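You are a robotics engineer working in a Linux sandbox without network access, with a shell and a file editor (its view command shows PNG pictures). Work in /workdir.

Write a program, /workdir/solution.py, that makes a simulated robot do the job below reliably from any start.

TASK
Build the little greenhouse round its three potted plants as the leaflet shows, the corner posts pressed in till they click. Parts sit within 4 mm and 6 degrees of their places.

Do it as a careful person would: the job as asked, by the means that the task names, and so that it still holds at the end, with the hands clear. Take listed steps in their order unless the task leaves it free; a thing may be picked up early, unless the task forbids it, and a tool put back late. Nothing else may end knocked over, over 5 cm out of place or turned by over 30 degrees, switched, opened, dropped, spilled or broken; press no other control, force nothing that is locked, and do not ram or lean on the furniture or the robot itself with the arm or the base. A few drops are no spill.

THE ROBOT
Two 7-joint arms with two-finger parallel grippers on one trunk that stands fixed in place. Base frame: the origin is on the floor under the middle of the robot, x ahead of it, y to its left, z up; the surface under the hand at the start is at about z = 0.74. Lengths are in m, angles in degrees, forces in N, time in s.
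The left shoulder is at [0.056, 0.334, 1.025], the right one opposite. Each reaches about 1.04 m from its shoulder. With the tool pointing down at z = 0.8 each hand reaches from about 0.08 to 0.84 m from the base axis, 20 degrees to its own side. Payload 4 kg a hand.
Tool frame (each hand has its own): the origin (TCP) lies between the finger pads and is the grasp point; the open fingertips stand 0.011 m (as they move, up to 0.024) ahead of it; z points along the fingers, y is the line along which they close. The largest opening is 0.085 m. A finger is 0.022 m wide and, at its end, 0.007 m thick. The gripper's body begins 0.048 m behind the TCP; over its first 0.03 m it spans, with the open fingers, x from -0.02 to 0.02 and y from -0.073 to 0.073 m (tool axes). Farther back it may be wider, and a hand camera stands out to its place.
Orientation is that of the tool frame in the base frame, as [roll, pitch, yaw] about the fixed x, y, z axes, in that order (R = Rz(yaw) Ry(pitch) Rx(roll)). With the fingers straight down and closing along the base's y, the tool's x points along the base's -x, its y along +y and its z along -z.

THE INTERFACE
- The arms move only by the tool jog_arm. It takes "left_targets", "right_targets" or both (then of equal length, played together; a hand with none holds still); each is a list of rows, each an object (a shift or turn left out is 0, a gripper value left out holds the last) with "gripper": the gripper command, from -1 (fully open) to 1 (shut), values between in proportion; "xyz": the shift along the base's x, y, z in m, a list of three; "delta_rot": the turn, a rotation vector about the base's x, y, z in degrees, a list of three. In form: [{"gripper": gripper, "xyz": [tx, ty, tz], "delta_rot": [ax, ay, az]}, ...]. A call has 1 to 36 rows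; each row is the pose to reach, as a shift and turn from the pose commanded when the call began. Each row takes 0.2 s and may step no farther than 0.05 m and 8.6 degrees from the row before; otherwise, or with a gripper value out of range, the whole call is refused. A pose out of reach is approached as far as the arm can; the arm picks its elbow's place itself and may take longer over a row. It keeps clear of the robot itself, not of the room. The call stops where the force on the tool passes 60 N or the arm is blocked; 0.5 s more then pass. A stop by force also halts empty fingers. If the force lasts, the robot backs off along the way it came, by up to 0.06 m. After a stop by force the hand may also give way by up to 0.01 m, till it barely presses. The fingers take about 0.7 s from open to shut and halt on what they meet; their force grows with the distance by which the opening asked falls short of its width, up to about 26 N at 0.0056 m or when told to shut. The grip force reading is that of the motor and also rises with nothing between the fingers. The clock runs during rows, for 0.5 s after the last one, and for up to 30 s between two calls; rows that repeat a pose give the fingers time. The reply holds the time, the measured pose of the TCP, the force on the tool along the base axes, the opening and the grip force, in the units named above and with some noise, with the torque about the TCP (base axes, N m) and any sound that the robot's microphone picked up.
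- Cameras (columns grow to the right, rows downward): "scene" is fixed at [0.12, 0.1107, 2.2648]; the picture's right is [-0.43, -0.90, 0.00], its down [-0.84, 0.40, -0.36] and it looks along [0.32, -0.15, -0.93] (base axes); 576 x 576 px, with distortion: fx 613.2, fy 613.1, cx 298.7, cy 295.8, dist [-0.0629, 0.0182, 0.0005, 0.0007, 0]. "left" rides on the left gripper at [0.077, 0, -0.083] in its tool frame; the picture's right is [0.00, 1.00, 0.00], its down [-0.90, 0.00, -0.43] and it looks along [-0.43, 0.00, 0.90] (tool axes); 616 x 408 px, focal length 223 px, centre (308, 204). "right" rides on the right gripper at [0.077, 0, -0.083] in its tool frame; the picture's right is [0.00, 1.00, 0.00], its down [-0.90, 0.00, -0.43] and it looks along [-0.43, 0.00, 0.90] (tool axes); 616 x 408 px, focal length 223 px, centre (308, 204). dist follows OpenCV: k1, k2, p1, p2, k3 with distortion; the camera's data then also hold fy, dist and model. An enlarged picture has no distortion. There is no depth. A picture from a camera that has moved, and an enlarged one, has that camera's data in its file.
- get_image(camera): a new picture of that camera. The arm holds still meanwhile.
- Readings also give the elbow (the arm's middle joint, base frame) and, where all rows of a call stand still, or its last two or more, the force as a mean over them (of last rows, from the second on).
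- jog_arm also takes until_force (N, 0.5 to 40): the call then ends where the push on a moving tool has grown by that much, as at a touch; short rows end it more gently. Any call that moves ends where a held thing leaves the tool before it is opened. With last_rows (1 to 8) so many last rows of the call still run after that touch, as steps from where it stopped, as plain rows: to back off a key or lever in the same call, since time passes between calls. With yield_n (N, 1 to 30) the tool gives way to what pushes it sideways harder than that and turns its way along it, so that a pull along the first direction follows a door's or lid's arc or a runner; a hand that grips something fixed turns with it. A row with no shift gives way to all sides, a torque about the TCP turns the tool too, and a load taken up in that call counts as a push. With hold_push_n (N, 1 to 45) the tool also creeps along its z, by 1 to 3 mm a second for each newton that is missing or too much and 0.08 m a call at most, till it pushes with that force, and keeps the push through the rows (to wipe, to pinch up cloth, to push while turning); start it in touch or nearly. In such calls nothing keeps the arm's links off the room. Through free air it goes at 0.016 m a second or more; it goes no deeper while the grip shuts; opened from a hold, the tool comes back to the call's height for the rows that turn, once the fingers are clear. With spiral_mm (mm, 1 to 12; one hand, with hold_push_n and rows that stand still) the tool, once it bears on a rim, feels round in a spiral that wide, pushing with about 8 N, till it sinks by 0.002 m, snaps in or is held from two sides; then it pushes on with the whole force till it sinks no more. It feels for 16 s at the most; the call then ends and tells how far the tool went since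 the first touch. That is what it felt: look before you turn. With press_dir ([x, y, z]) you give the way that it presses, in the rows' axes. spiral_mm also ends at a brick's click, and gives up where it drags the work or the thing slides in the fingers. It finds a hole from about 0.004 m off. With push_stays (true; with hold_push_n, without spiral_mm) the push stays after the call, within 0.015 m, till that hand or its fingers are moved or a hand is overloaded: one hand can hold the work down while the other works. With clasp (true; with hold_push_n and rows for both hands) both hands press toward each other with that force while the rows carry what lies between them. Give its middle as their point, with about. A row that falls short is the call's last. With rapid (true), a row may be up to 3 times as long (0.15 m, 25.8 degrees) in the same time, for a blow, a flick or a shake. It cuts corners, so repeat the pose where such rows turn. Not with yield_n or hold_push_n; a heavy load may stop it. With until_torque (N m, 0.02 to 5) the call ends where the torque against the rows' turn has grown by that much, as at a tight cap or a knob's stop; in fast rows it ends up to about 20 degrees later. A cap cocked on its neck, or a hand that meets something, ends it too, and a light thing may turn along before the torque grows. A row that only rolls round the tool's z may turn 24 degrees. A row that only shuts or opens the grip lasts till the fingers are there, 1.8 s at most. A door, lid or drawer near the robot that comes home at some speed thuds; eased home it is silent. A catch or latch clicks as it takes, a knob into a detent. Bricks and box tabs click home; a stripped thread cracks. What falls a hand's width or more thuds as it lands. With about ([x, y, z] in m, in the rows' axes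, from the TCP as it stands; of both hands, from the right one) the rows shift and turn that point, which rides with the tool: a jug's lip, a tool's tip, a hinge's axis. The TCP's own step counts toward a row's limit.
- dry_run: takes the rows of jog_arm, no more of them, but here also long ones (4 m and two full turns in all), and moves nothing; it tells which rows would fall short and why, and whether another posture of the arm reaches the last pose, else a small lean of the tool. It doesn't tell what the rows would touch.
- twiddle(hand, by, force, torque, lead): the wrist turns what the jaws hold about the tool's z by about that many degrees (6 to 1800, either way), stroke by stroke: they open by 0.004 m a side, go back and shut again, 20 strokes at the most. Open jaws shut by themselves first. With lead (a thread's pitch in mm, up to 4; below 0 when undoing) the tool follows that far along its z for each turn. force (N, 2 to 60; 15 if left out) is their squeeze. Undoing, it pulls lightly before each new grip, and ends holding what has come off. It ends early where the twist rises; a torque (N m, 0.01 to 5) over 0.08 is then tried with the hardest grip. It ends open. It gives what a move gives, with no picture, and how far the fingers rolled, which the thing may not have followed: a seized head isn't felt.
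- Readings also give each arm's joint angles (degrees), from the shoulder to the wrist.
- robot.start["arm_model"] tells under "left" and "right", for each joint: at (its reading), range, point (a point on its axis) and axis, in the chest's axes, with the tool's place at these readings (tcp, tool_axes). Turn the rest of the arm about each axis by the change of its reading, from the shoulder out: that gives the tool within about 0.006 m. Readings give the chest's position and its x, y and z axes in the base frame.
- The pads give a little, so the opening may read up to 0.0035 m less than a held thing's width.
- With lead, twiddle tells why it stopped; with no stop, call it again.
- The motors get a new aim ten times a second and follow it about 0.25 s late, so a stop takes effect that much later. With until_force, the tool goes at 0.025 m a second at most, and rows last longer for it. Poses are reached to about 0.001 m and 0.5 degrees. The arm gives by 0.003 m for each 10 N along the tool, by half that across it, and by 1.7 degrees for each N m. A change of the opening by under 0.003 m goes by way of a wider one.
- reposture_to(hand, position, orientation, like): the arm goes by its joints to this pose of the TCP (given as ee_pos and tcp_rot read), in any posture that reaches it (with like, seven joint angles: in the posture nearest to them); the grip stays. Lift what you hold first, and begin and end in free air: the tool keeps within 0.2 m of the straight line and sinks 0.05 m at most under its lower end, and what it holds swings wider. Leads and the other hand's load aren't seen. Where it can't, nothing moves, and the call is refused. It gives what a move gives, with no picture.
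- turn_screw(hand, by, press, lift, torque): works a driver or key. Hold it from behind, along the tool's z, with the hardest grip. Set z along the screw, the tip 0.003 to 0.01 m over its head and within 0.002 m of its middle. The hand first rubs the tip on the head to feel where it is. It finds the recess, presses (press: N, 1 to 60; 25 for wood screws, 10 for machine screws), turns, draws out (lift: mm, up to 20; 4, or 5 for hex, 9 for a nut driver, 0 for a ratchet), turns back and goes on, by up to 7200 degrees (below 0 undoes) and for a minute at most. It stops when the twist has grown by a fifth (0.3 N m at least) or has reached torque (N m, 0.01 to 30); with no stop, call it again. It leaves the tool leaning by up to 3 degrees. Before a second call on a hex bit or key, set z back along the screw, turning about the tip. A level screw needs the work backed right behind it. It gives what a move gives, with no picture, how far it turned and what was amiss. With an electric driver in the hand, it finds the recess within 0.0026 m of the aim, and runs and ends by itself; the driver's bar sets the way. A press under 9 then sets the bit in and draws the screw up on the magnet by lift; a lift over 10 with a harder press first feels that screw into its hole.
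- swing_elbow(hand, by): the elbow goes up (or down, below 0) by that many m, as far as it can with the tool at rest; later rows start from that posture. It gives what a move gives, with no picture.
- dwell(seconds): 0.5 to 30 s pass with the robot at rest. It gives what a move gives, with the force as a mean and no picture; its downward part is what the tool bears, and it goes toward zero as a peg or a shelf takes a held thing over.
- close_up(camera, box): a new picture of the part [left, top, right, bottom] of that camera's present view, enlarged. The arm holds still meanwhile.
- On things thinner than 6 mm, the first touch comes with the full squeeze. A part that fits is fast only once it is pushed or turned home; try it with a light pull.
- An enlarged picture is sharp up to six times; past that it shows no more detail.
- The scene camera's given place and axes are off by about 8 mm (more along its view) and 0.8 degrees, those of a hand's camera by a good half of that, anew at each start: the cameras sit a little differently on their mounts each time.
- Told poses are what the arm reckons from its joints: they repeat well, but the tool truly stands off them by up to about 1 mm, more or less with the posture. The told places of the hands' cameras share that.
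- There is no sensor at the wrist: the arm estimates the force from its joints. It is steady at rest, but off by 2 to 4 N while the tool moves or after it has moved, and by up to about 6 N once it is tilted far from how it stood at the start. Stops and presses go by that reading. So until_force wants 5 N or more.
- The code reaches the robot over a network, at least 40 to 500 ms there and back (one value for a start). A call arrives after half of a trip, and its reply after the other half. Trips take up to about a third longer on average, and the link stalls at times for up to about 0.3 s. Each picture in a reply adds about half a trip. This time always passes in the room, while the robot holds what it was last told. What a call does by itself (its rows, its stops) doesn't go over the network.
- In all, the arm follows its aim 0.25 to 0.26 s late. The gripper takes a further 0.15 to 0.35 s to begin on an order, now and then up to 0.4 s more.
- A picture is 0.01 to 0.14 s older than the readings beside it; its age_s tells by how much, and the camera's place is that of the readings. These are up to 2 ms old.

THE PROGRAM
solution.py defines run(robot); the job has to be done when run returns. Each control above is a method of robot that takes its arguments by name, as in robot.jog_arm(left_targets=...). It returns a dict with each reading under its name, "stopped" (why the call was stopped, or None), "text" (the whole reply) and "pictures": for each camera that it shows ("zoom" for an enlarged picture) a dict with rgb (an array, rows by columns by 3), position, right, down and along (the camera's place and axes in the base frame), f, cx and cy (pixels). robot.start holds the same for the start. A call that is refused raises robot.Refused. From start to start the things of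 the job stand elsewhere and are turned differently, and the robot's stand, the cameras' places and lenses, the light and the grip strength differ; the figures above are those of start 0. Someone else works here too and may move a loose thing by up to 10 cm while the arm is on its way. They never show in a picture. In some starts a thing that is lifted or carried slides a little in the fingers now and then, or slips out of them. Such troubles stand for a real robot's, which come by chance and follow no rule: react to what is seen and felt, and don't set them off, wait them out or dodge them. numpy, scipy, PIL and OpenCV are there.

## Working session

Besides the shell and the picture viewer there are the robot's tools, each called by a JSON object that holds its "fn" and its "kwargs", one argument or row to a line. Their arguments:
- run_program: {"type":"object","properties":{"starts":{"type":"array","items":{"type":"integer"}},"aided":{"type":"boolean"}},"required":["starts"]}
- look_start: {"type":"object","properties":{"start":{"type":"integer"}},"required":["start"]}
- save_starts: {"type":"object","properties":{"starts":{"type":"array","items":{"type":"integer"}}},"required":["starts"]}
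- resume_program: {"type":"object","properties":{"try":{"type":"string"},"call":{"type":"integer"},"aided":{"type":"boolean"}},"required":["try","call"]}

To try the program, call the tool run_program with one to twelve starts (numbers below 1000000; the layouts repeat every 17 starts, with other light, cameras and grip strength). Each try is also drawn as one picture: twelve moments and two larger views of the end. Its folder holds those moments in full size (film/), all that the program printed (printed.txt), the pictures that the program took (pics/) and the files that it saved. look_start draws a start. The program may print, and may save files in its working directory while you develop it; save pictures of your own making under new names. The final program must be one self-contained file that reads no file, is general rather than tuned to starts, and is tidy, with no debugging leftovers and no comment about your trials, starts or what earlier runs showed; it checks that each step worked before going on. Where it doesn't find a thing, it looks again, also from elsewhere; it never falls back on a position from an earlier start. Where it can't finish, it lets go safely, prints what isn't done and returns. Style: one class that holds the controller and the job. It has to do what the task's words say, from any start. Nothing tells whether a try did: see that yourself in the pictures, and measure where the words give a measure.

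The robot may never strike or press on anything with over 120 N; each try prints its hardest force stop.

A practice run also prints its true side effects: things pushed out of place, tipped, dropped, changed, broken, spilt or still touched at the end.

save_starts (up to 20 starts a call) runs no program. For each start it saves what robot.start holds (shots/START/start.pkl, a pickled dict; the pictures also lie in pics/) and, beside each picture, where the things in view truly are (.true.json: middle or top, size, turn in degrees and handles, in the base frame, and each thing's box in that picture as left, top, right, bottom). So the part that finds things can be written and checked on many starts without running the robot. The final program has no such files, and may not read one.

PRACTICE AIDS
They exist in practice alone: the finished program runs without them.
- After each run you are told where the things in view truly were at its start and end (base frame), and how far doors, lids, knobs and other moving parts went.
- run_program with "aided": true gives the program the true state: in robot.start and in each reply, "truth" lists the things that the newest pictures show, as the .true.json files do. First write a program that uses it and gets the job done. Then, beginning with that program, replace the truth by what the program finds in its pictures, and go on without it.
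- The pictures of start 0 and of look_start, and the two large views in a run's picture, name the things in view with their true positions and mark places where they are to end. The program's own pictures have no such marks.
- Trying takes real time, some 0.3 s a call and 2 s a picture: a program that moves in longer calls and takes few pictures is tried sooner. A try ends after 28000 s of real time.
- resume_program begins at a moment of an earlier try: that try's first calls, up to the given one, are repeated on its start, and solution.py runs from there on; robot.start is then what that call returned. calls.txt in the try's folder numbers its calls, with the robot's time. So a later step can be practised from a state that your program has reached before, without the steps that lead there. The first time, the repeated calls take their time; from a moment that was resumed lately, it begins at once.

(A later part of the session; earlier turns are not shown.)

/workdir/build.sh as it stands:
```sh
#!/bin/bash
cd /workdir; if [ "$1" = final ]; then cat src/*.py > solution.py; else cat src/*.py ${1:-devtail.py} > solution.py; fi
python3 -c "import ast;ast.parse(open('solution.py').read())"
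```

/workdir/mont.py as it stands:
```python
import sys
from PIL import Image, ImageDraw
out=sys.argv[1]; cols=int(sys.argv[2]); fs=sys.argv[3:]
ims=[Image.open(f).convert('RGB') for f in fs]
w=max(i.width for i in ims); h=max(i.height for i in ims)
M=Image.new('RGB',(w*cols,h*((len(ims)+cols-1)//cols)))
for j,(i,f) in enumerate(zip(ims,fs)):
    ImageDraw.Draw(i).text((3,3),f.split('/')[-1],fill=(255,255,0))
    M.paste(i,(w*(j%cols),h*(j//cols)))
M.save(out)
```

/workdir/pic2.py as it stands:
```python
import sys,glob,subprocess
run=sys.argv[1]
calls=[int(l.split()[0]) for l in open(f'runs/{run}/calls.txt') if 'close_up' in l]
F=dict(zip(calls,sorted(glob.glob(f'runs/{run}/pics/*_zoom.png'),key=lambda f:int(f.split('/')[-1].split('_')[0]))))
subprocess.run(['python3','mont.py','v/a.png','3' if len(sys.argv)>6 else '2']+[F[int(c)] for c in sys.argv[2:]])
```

View /workdir/runs/041_start523/film.png

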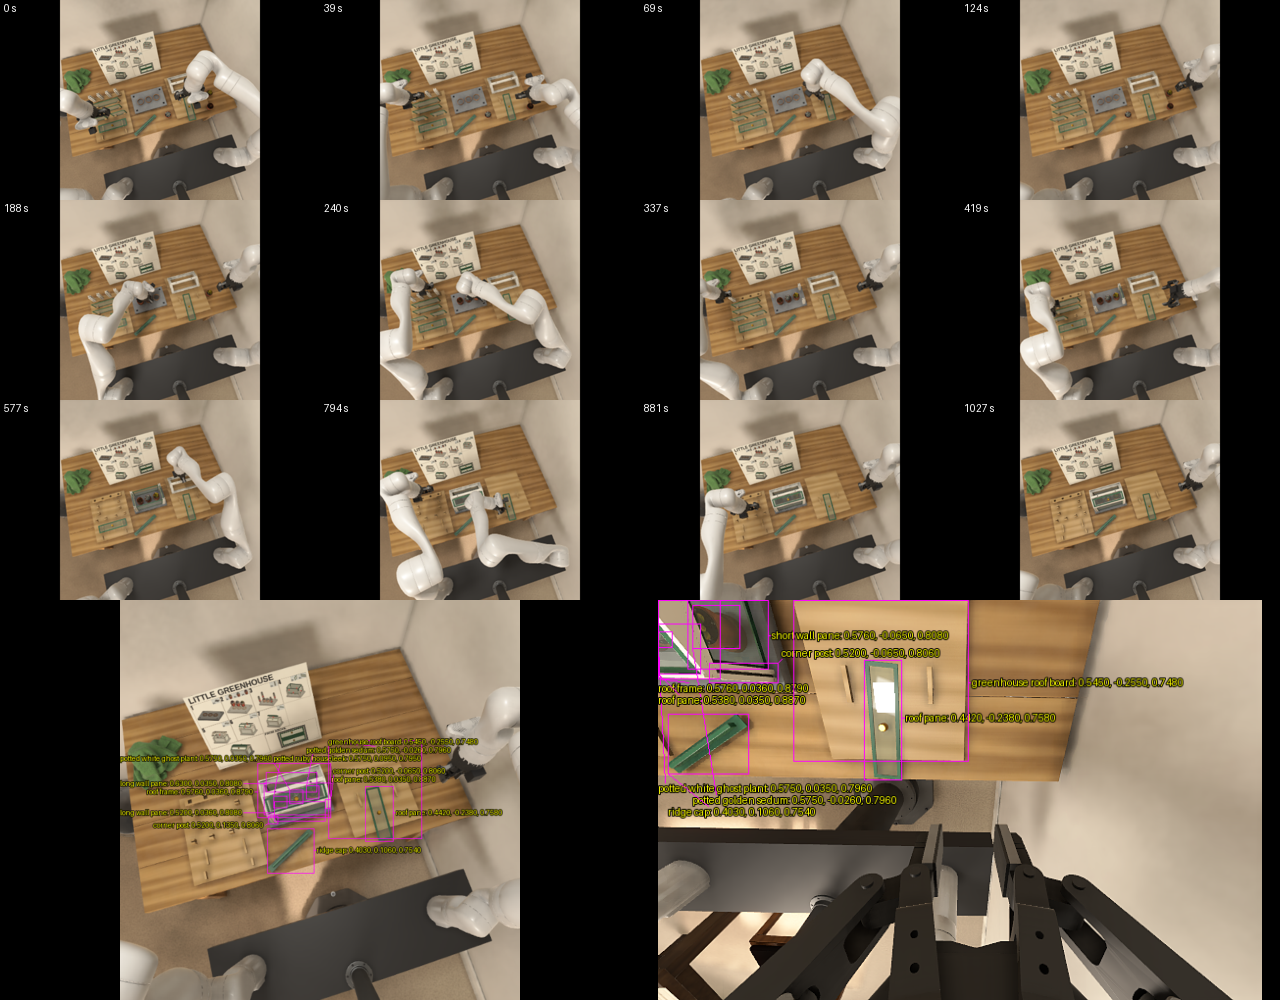

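```bash
cd /workdir; python3 pic2.py 041_start523 405 442 450; grep -n "" runs/041_start523/calls.txt | sed -n '450,500p' | cut -d: -f2 | tr '\n' ';'; cat rp.py | head -40; cat runs/041_start523/pics/*405*json 2>/dev/null | head -30; ls runs/041_start523/pics | tail -4
```

```text
450 723.3 s close_up;451 724.2 s jog_arm;452 724.3 s close_up;453 726.5 s jog_arm;454 727.3 s jog_arm;455 727.5 s close_up;456 728.4 s jog_arm;457 728.5 s close_up;458 730.9 s jog_arm;459 731.7 s jog_arm;460 731.8 s close_up;461 732.8 s jog_arm;462 732.9 s close_up;463 735.0 s jog_arm;464 735.8 s jog_arm;465 735.9 s close_up;466 736.8 s jog_arm;467 737.0 s close_up;468 738.9 s jog_arm;469 739.7 s jog_arm;470 739.9 s close_up;471 740.8 s jog_arm;472 740.9 s close_up;473 743.2 s jog_arm;474 744.1 s jog_arm;475 744.2 s close_up;476 745.1 s jog_arm;477 745.2 s close_up;478 754.4 s jog_arm;479 755.2 s jog_arm;480 755.4 s close_up;481 756.4 s jog_arm;482 769.1 s reposture_to;483 771.4 s jog_arm;484 772.2 s jog_arm;485 772.4 s close_up;486 774.8 s jog_arm;487 775.6 s jog_arm;488 775.7 s close_up;489 782.0 s jog_arm;490 785.4 s jog_arm;491 786.3 s jog_arm;492 786.4 s close_up;493 787.8 s jog_arm;494 791.2 s jog_arm;495 792.6 s jog_arm;496 794.5 s jog_arm;497 800.1 s jog_arm;498 803.0 s jog_arm;499 803.8 s jog_arm;500 804.0 s close_up;# replay helpers (dev only)
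import glob,pickle,time,json,sys,re
exec(''.join(open(f).read() for f in sorted(glob.glob('/workdir/src/*.py'))))
np.set_printoptions(precision=3,suppress=True,linewidth=200)
KIND={'potted ruby houseleek':'pot','potted white ghost plant':'pot','potted golden sedum':'pot','long wall pane':'long pane','short wall pane':'short pane','roof frame':'frame','roof pane':'roof pane','ridge cap':'cap','corner post':'post','slate base':'base'}
def load(run):
    d=f'/workdir/runs/{run}'; start,log=pickle.load(open(d+'/log.pkl','rb'))[:2]
    g=Greenhouse(Record(start=start)); files=sorted(glob.glob(d+'/pics/*_zoom.png')); views=[]; truth=[]
    for i,(n,k,r) in enumerate(log):
        if not isinstance(r,dict): continue
        truth+=[r.get('truth') or []]
        if n=='close_up':
            f=files.pop(0); h=k['camera']
            if h=='scene': continue
            P=r['pictures']['zoom']; tool=g.tool(h)
            views.append(Record(hand=h,tool=tool,gap=g.gap(h),focal=P['f'],centre=np.array([P['cx'],P['cy']]),rgb=cv2.imread(f)[:,:,::-1].copy(),call=i+1,file=f,lenience=0,truth=r.get('truth'),gripper=(bulk(gripper_solids(g.gap(h))[:7]),tool)))
        elif 'left_ee_pos' in r: g.reading=r
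    return g,[g.develop(v) for v in views],log
def things(start,log):
    """first sighting of every thing"""
    out=[]
    for T in [start.get('truth') or []]+[r.get('truth') or [] for n,k,r in log if isinstance(r,dict)]:
        if isinstance(T,dict): T=[t for x in T.values() for t in x]
        for t in T:
            if t['name'] in KIND and not any(o['name']==t['name'] and np.linalg.norm(np.subtract(o['centre'],t['centre']))<.01 for o in out): out.append(t)
    return out
def draw(v,items,blockers=(),k=2):
    im=cv2.resize(np.clip(v.image,0,255).astype('u1')[:,:,::-1].copy(),None,fx=k,fy=k)
    for sh,T in items:
        m=match_edges(sh,T,v,blockers,2)
        for u,o,w,ol in zip(m.pixels,m.offset,m.weight,m.outline):
            c=((0,255,0) if ol else (255,255,0)) if w>.1 and abs(o)<1.2 else ((0,0,255) if ol else (255,0,255))
            p=((u+.5)*k-.5).round().astype(int).tolist()
            if k<2: im[p[1],p[0]]=c
            else: cv2.circle(im,tuple(p),1,c,-1)
    return im
def tile(ims,cols,fn,scale=1):
    while len(ims)%cols: ims=ims+[ims[0]*0]
    im=np.vstack([np.hstack(ims[i:i+cols]) for i in range(0,len(ims),cols)]); cv2.imwrite(fn,cv2.resize(im,None,fx=scale,fy=scale,interpolation=cv2.INTER_AREA))
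def show(T): return f"{(T[:3,3]*1000).round(1)} rpy {Rotation.from_matrix(T[:3,:3]).as_euler('xyz',degrees=True).round(2)}"
689_zoom.json
689_zoom.png
693_zoom.json
693_zoom.png
```

View /workdir/v/a.png

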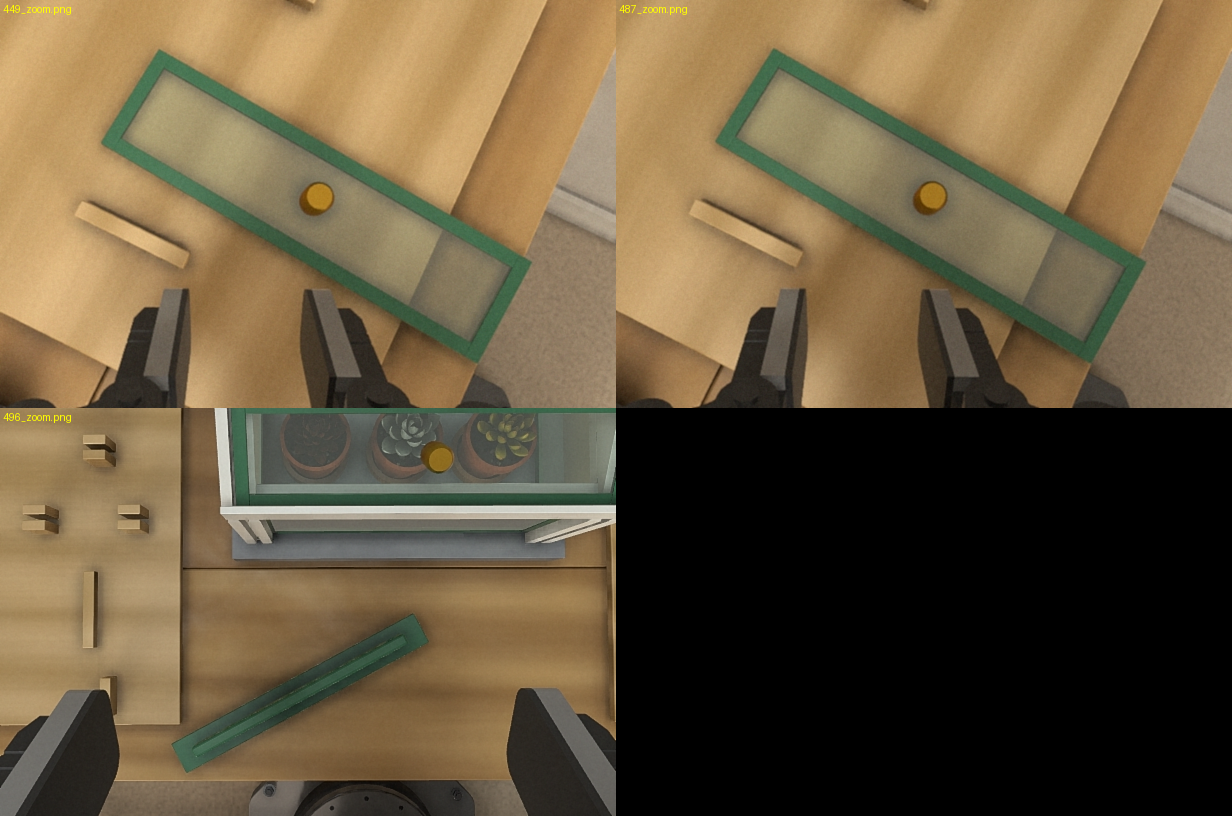

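```bash
cd /workdir; ./build.sh
```

```text
(no output)
```

{"fn": "run_program", "kwargs": {
  "starts": [523,513],
  "aided": true
}}

```text
start 523: the program ran to its end; ended at 904 s after 555 calls; force stops 0; side effects: none; picture: runs/042_start523/film.png
truly, at the start (base frame, m): potted ruby houseleek middle [0.395, -0.374, 0.782], turned 140.0 degrees; potted white ghost plant middle [0.425, -0.068, 0.774], turned -116.0 degrees; potted golden sedum middle [0.493, -0.408, 0.774], turned -2.0 degrees; long wall pane middle [0.579, 0.33, 0.795], turned -90.0 degrees; long wall pane middle [0.629, 0.33, 0.795], turned -90.0 degrees; short wall pane middle [0.529, 0.4, 0.795], turned -90.0 degrees; short wall pane middle [0.529, 0.26, 0.795], turned -90.0 degrees; roof frame middle [0.635, -0.255, 0.771], turned -90.0 degrees; roof pane middle [0.465, 0.33, 0.766], turned -90.0 degrees; roof pane middle [0.441, -0.236, 0.758], turned 176.0 degrees; ridge cap middle [0.403, 0.106, 0.754], turned -62.0 degrees; corner post middle [0.683, 0.42, 0.809], turned -90.0 degrees; corner post middle [0.683, 0.36, 0.809], turned -90.0 degrees; corner post middle [0.683, 0.3, 0.809], turned -90.0 degrees; corner post middle [0.683, 0.24, 0.809], turned -90.0 degrees; greenhouse pane board middle [0.545, 0.33, 0.755], turned -90.0 degrees
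truly, at the end (base frame, m): potted ruby houseleek middle [0.575, 0.095, 0.795], turned -130.0 degrees; potted white ghost plant middle [0.575, 0.033, 0.796], turned -56.0 degrees; potted golden sedum middle [0.576, -0.025, 0.796], turned 147.0 degrees; long wall pane middle [0.63, 0.036, 0.808], turned 90.0 degrees; long wall pane middle [0.521, 0.034, 0.808], turned -90.0 degrees; short wall pane middle [0.575, 0.135, 0.808], turned 180.0 degrees; short wall pane middle [0.575, -0.066, 0.808], turned 180.0 degrees; roof frame middle [0.576, 0.036, 0.879], turned -90.0 degrees; roof pane middle [0.538, 0.036, 0.887], turned -90.0 degrees; roof pane middle [0.614, 0.036, 0.887], turned -90.0 degrees; ridge cap middle [0.576, 0.036, 0.904], turned 90.0 degrees; corner post middle [0.52, 0.135, 0.806], turned -90.0 degrees; corner post middle [0.63, 0.135, 0.806], turned -90.0 degrees; corner post middle [0.63, -0.065, 0.806], turned -90.0 degrees; corner post middle [0.52, -0.065, 0.806], turned -91.0 degrees; greenhouse roof board middle [0.545, -0.255, 0.748], turned -90.0 degrees
far wall pane: it did not go into its seat
The greenhouse is built.

start 513: the program ran to its end; ended at 976 s after 521 calls; force stops 0; side effects: none; picture: runs/042_start513/film.png
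truly, at the start (base frame, m): potted ruby houseleek middle [0.525, -0.358, 0.773], turned -78.0 degrees; potted white ghost plant middle [0.48, 0.029, 0.774], turned -93.0 degrees; potted golden sedum middle [0.443, -0.183, 0.783], turned 104.0 degrees; long wall pane middle [0.629, 0.38, 0.795], turned -90.0 degrees; long wall pane middle [0.679, 0.38, 0.795], turned -90.0 degrees; short wall pane middle [0.579, 0.45, 0.795], turned -90.0 degrees; short wall pane middle [0.579, 0.31, 0.795], turned -90.0 degrees; roof frame middle [0.734, -0.276, 0.771], turned 169.0 degrees; roof pane middle [0.515, 0.38, 0.766], turned -90.0 degrees; roof pane middle [0.56, -0.205, 0.766], turned -90.0 degrees; ridge cap middle [0.451, 0.312, 0.765], turned -98.0 degrees; corner post middle [0.733, 0.47, 0.809], turned -90.0 degrees; corner post middle [0.733, 0.41, 0.809], turned -90.0 degrees; corner post middle [0.733, 0.35, 0.809], turned -90.0 degrees; corner post middle [0.733, 0.29, 0.809], turned -90.0 degrees; greenhouse roof board middle [0.595, -0.205, 0.748], turned -90.0 degrees
truly, at the end (base frame, m): potted ruby houseleek middle [0.626, 0.145, 0.795], turned -18.0 degrees; potted white ghost plant middle [0.625, 0.085, 0.796], turned -153.0 degrees; potted golden sedum middle [0.626, 0.025, 0.796], turned -166.0 degrees; long wall pane middle [0.681, 0.084, 0.808], turned 90.0 degrees; long wall pane middle [0.57, 0.084, 0.808], turned 90.0 degrees; short wall pane middle [0.626, 0.185, 0.808], turned 0.0 degrees; short wall pane middle [0.625, -0.016, 0.808], turned -180.0 degrees; roof frame middle [0.625, 0.085, 0.879], turned -90.0 degrees; roof pane middle [0.587, 0.085, 0.887], turned -90.0 degrees; roof pane middle [0.663, 0.084, 0.887], turned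 -90.0 degrees; ridge cap middle [0.625, 0.085, 0.904], turned 90.0 degrees; corner post middle [0.68, 0.185, 0.806], turned -90.0 degrees; corner post middle [0.57, -0.015, 0.806], turned -90.0 degrees; corner post middle [0.57, 0.185, 0.806], turned -90.0 degrees; corner post middle [0.68, -0.015, 0.806], turned -90.0 degrees; greenhouse roof board middle [0.595, -0.205, 0.748], turned -90.0 degrees
roof frame: its seat could not be seen
The greenhouse is built.
```

```bash
cd /workdir; awk '/roof pane: /{f=1} f{print}' runs/042_start523/dev.txt | grep -v "site q" | cut -c1-230 | head -40; echo; awk '/far wall pane: /{f=1} f{print} /SETBACK/{if(f)exit}' runs/042_start523/dev.txt | cut -c1-210; echo; awk '/roof frame: /{f=1} f{print} /roof pane: /{exit}' runs/042_start513/dev.txt | cut -c1-210
```

```text
#458 t=724 far roof pane: left cost 0.9 lean 0 yaw -0>-0 from [463.9 329.8 755. ] 
  reach_for #461 n1 q 0.92 step [-1.8 -0.1 -0.3  0.2 -0.3  0.2] err [-0.2  1.8 -2.3] yaw -0.0 tilt 0.7/0 track [0. 0. 0. 0. 0. 0.]
  reach_for #465 n1 q 0.97 step [-0.8  0.2  0.4 -0.2  0.1  0. ] err [ 0.   2.6 -1.9] yaw 0.0 tilt 0.5/0 track [0. 0. 0. 0. 0. 0.]
  reach_for #465 n2 q 0.95 step [ 0.2 -0.1 -0.1  0.1 -0.   0. ] err [-0.1  2.4 -2. ] yaw 0.0 tilt 0.6/0 track [0. 0. 0. 0. 0. 0.]
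  aim #472 n1 q 0.89 step [-0.4  0.2 -0.1 -0.5  0.7  0.1] err [ 1.6  1.2 -1.6] yaw -0.5 tilt 23.7/24 track [0. 0. 0. 0. 0. 0.] qs [44, 45, 43, 30, 27, 21, 44]
  aim #475 n1 q 0.90 step [-0.1 -0.  -0.   0.  -0.1  0.1] err [ 1.8  0.9 -1.8] yaw -0.6 tilt 24.2/24 track [0. 0. 0. 0. 0. 0.] qs [42, 42, 39, 28, 28, 19, 42]
  #477 t=755.2 jog_arm ["stopped in row 12 (left hand): the force on the tool changed by as much as was asked; the commanded pose now lies on the row's line, as far along as the tool got"]
    rest [-0.2 -1.1  0.1] F [-0.4, -0.5, -0.3]  
  inspect #482 roof pane n1 q [89, 91] a [42, 42] off [-0.9 -1.5  0.6  0.8 -0.4  0.1] err [ 2.   1.6 -1.4] yaw -0.3 tilt 24.8/25
#482 t=760 near roof pane: right cost 4.8 lean 30 yaw -65>27 from [ 445.6 -235.2  743.4] 
  reach_for #486 n1 q 0.97 step [ 4.3  0.4  1.6 -0.2 -0.6  0.1] err [ 0.2  0.8 -4.1] yaw -0.5 tilt 0.5/0 track [0. 0. 0. 0. 0. 0.]
  #488 t=775.8 jog_arm ["stopped in row 14 (right hand): the force on the tool changed by as much as was asked; the commanded pose now lies on the row's line, as far along as the tool got"]
  #489 t=777.0 jog_arm ["stopped in row 1 (right hand): the force on the tool changed by as much as was asked; the commanded pose now lies on the row's line, as far along as the tool got"]
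  reach_for #491 n1 q 1.00 step [ 0.3 -0.5 -0.1  0.1 -0.1 -0.1] err [-0.   1.3 -4.2] yaw -0.6 tilt 0.4/0 track [0. 0. 0. 0. 0. 0.]
  reach_for #491 n2 q 0.99 step [-0.1  0.1  0.  -0.  -0.   0.1] err [ 0.   1.1 -4.2] yaw -0.6 tilt 0.4/0 track [0. 0. 0. 0. 0. 0.]
  aim #497 n1 q 0.96 step [-0.3 -0.6 -0.   0.2 -0.1  0.8] err [-2.1  1.8 -2.8] yaw -0.6 tilt 23.7/25 track [0. 0. 0. 0. 0. 0.] qs [41, 41, 37, 27, 27, 24, 42]
  aim #500 n1 q 0.97 step [-0.1  0.3 -0.1  0.5 -0.   0. ] err [-2.1  1.7 -2.3] yaw -0.0 tilt 23.8/25 track [0. 0. 0. 0. 0. 0.] qs [44, 44, 44, 31, 23, 11, 44]
  #502 t=796.8 jog_arm ["stopped in row 11 (right hand): the force on the tool changed by as much as was asked; the commanded pose now lies on the row's line, as far along as the tool got"]
    rest [ 0.7 -0.1 -0.6] F [1.0, 0.9, 2.5]  
  inspect #507 roof pane n1 q [90, 60] a [36, 30] off [-0.1  1.4  0.4  1.   0.3 -0. ] err [-0.3  1.7 -1.3] yaw -0.1 tilt 22.9/25
  #509 t=808.0 reposture_to []
#520 t=832 survey examine cap [(177, 65, 25), (168, 83, 26), (146, 71, 23), (135, 55, 20), (126, 51, 17), (100, 45, 18), (88, 43, 16), (65, 57, 23), (53, 65, 25), (42, 60, 29), (28, 72, 27), (9, 73, 28)] err [0.1 0.8 4.7] yaw -0.2
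#520 t=832 ridge cap: right cost 1.3 lean 12 yaw -61>90 from [402.8 106.6 756.4] 
  reach_for #524 n1 q 0.81 step [-2.8  0.7 -0.9  0.4  0.3  0.9] err [-0.7  3.5  3.7] yaw 0.6 tilt 7.7/0 track [0. 0. 0. 0. 0. 0.]
  reach_for #528 n1 q 0.43 step [-1.   0.6 -0.5 -0.3  0.2 -0.7] err [-0.7  4.6  3.1] yaw -0.1 tilt 8.0/0 track [0. 0. 0. 0. 0. 0.]
  reach_for #528 n2 q 0.65 step [-0.1  0.1 -0.3 -0.1  0.1  0.1] err [-0.7  4.8  2.7] yaw -0.0 tilt 8.1/0 track [0. 0. 0. 0. 0. 0.]
  #533 t=869.3 reposture_to []
  aim #537 n2 q 0.83 step [ 1.7  0.1 -4.5  0.2 -0.3  0.6] err [ 1.4 -0.4 -1.6] yaw 0.2 tilt 0.5/1 track [0. 0. 0. 0. 0. 0.] qs [38, 38, 39, 39, 39, 14, 37]
  aim #542 n2 q 0.80 step [ 0.2 -0.  -0.3  0.1  0.1  0.2] err [ 1.7 -0.6 -2.1] yaw 0.4 tilt 0.1/0 track [0. 0. 0. 0. 0. 0.] qs [37, 37, 37, 37, 15, 13, 37]
  #546 t=886.4 jog_arm ["stopped in row 11 (right hand): the force on the tool changed by as much as was asked; the commanded pose now lies on the row's line, as far along as the tool got"]
    rest [ 0.2 -0.5 -0.3] F [0.3, -0.6, 3.6]  
  inspect #551 cap n2 q [77, 75] a [33, 32] off [-0.3 -0.1  0.2  0.7 -0.1  0.1] err [ 1.7  0.6 -2.4] yaw 0.2 tilt 0.7/0
real time 1318

#280 t=452 far wall pane: left cost 0.9 lean 12 yaw 90>-90 from [579.6 329.7 747.2] 
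  reach_for #283 n1 q 0.95 step [ 1.4  0.9 -0.1  0.3  0.3  0.1] err [-0.7  1.8 -1.4] yaw 0.0 tilt 1.0/0 track [0. 0. 0. 0. 0. 0.]
  reach_for #287 n1 q 0.95 step [ 0.2  0.4 -0.2 -0.3  0.2 -0.1] err [-1.4  2.2 -1.7] yaw -0.1 tilt 1.4/0 track [0. 0. 0. 0. 0. 0.]
  reach_for #287 n2 q 0.95 step [ 0.2  0.4 -1.1  0.4  0.4  0. ] err [-1.5  2.7 -2.7] yaw -0.1 tilt 1.5/0 track [0. 0. 0. 0. 0. 0.]
    site q 0.88 [-0.1 -0.5  0.6 -0.1  0.   0.1]
    site q 0.66 [ 2.7  2.6 -2.8  0.  -0.1 -0.1]
  aim #294 n2 q 0.64 step [ 4.5  0.4  0.7 -0.1 -3.1  0.7] err [ 0.8 -3.  -2.6] yaw 0.6 tilt 3.1/2 track [0. 0. 0. 0. 0. 0.] qs [25, 26, 11, 18, 16, 12, 25]
    site q 0.90 [ 0.1 -0.3  0.7 -0.1  0.1  0.2]
    site q 0.66 [ 2.8  3.1 -3.1  0.  -0.1 -0.2]
  aim #299 n2 q 0.60 step [-0.3  0.2  0.6 -0.   0.3  0.1] err [ 1.6 -2.5 -2.5] yaw 1.0 tilt 0.2/1 track [0. 0. 0. 0. 0. 0.] qs [27, 23, 20, 20, 20, 18, 26]
  #303 t=486.8 jog_arm ["stopped in row 12 (left hand): the force on the tool changed by as much as was asked; the commanded pose now lies on the row's line, as far along as the tool got"]
  #304 t=488.6 jog_arm ["stopped in row 5 (left hand): the force on the tool changed by as much as was asked; the commanded pose now lies on the row's line, as far along as the tool got"]
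    rest [-0.6 -1.6 89.7] F [0.9, -2.4, 2.4]  FAILED
    site q 0.90 [-0.  -0.3  0.6 -0.   0.1  0.2]
    site q 0.66 [ 2.9  2.6 -2.5  0.  -0.1 -0.1]
  aim #307 n2 q 0.70 step [-0.1  0.1 -0.7 -0.   0.1 -0.1] err [ 1.2 -2.4 -3.6] yaw 1.0 tilt 0.2/1 track [0. 0. 0. 0. 0. 0.] qs [27, 26, 23, 20, 19, 18, 25]
    site q 0.91 [ 0.3 -0.2  0.7 -0.1  0.1  0.2]
    site q 0.67 [ 3.   2.5 -2.4  0.  -0.1 -0.1]
  aim #312 n2 q 0.63 step [-0.4  0.   0.3 -0.   0.3 -0. ] err [ 1.5 -2.7 -2.4] yaw 1.0 tilt 0.6/1 track [0. 0. 0. 0. 0. 0.] qs [28, 24, 23, 19, 22, 19, 28]
  #316 t=499.8 jog_arm ["stopped in row 13 (left hand): the force on the tool changed by as much as was asked; the commanded pose now lies on the row's line, as far along as the tool got"]
  #317 t=501.6 jog_arm ["stopped in row 6 (left hand): the force on the tool changed by as much as was asked; the commanded pose now lies on the row's line, as far along as the tool got"]
    rest [-0.7  0.5 89.4] F [1.0, -0.3, 1.4]  FAILED
    site q 0.92 [ 0.2 -0.1  0.8 -0.1  0.1  0.2]
    site q 0.69 [ 2.9  2.6 -2.5  0.  -0.1 -0.1]
  aim #320 n2 q 0.65 step [-1.   0.   0.4 -0.   0.7 -0. ] err [ 1.5 -1.4 -2.6] yaw 1.0 tilt 0.6/1 track [0. 0. 0. 0. 0. 0.] qs [28, 25, 25, 20, 23, 18, 25]
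    site q 0.91 [-0.1 -0.2  0.6 -0.   0.1  0.1]
    site q 0.68 [ 2.9  2.7 -2.6  0.  -0.1 -0.1]
  aim #325 n2 q 0.61 step [ 0.5 -0.   0.2 -0.  -0.3  0. ] err [ 1.  -2.  -2.3] yaw 1.0 tilt 0.7/0 track [0. 0. 0. 0. 0. 0.] qs [26, 23, 21, 19, 23, 19, 24]
  #329 t=512.7 jog_arm ["stopped in row 12 (left hand): the force on the tool changed by as much as was asked; the commanded pose now lies on the row's line, as far along as the tool got"]
  #330 t=514.6 jog_arm ["stopped in row 6 (left hand): the force on the tool changed by as much as was asked; the commanded pose now lies on the row's line, as far along as the tool got"]
    rest [ 0.1 -0.4 90.1] F [-0.6, 1.4, 1.2]  FAILED
#331 t=516 SETBACK it did not go into its seat

#342 t=627 roof frame: right cost 1.0 lean 22 yaw -11>90 from [ 734.  -276.5  749.2] 
  reach_for #345 n1 q 0.87 step [-0.3  0.4 -0.3  0.4 -0.3  0.1] err [-0.3 -0.2 -0.1] yaw 0.1 tilt 0.3/0 track [0. 0. 0. 0. 0. 0.]
  reach_for #349 n1 q 0.94 step [-0.1  0.3  0.3 -0.1  0.2  0. ] err [-0.2  0.1  0.2] yaw 0.2 tilt 0.1/0 track [0. 0. 0. 0. 0. 0.]
  reach_for #349 n2 q 0.89 step [ 0.1 -0.1 -0.3  0.1 -0.1  0. ] err [-0.2  0.  -0. ] yaw 0.2 tilt 0.2/0 track [0. 0. 0. 0. 0. 0.]
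#356 t=661 SETBACK its seat could not be seen
  #358 t=673.5 jog_arm ["stopped in row 21 (right hand): the force on the tool changed by as much as was asked; the commanded pose now lies on the row's line, as far along as the tool got"]
  #359 t=675.3 jog_arm ["stopped in row 4 (right hand): the force on the tool changed by as much as was asked; the commanded pose now lies on the row's line, as far along as the tool got"]
#392 t=718 survey frame[ 734 -277  749] roof pane[514 380 756] roof pane[ 560 -205  757] cap[450 312 761]
#392 t=718 roof frame: right cost 1.0 lean 22 yaw -10>90 from [ 734.4 -276.6  749.4] 
  reach_for #395 n1 q 0.90 step [-0.1  0.3 -0.4  0.1 -0.7  0. ] err [ 0.2  0.9 -0. ] yaw -0.4 tilt 0.5/0 track [0. 0. 0. 0. 0. 0.]
  reach_for #399 n1 q 0.95 step [ 0.  -0.3  0.3  0.4  0.3  0. ] err [0.2 0.4 0.2] yaw -0.3 tilt 0.1/0 track [0. 0. 0. 0. 0. 0.]
  reach_for #399 n2 q 0.93 step [ 0.1  0.1 -0.1 -0.  -0.1  0. ] err [0.2 0.5 0.1] yaw -0.3 tilt 0.2/0 track [0. 0. 0. 0. 0. 0.]
    site q 0.27 [-0.1 -0.   0.1 -0.   0.  -0. ]
  aim #405 n1 q 0.88 step [ 0.1  0.1 -0.2 -0.1 -0.1 -0.3] err [ 0.3  0.5 -0.6] yaw 0.3 tilt 0.2/0 track [0. 0. 0. 0. 0. 0.] qs [43, 43, 43, 42, 17, 12, 43]
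    site q 0.78 [-0.1 -0.1  0.1 -0.   0.   0. ]
  aim #408 n1 q 0.90 step [-0.1  0.1  0.3  0.   0.2 -0.1] err [-0.2 -0.1  0.1] yaw 0.2 tilt 0.3/0 track [0. 0. 0. 0. 0. 0.] qs [42, 42, 42, 41, 18, 11, 42]
  #410 t=757.3 jog_arm ["stopped in row 11 (right hand): the force on the tool changed by as much as was asked; the commanded pose now lies on the row's line, as far along as the tool got"]
    rest [ 0.2 -0.   0.2] F [-1.0, 0.0, 0.4]  
  inspect #415 frame n1 q [89, 85] a [39, 38] off [ 0.2  0.2  0.7 -0.1 -0.4 -0.1] err [0.1 0.3 0.5] yaw -0.1 tilt 0.4/0
#415 t=763 far roof pane: left cost 0.9 lean 0 yaw -0>0 from [514.3 380.  756. ] 
```

```bash
cd /workdir && md5sum solution.py bak/solution041.py && wc -l src/*.py && cat build.sh && ls runs | tail -20
```

```text
776001ab5f93c5dd95a6e8193b53563a  solution.py
b7b5f5404a8eff4c13ace3bae01edba1  bak/solution041.py
  223 src/a_geometry.py
  169 src/b_shapes.py
  303 src/c_vision.py
  105 src/d_arms.py
  875 src/e_job.py
 1675 total
#!/bin/bash
cd /workdir; if [ "$1" = final ]; then cat src/*.py > solution.py; else cat src/*.py ${1:-devtail.py} > solution.py; fi
python3 -c "import ast;ast.parse(open('solution.py').read())"
038_start416
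038_start417
038_start421
038_start422
039_start417
040_start416
041_start510
041_start511
041_start513
041_start515
041_start517
041_start518
041_start520
041_start521
041_start522
041_start523
041_start525
041_start526
042_start513
042_start523
```

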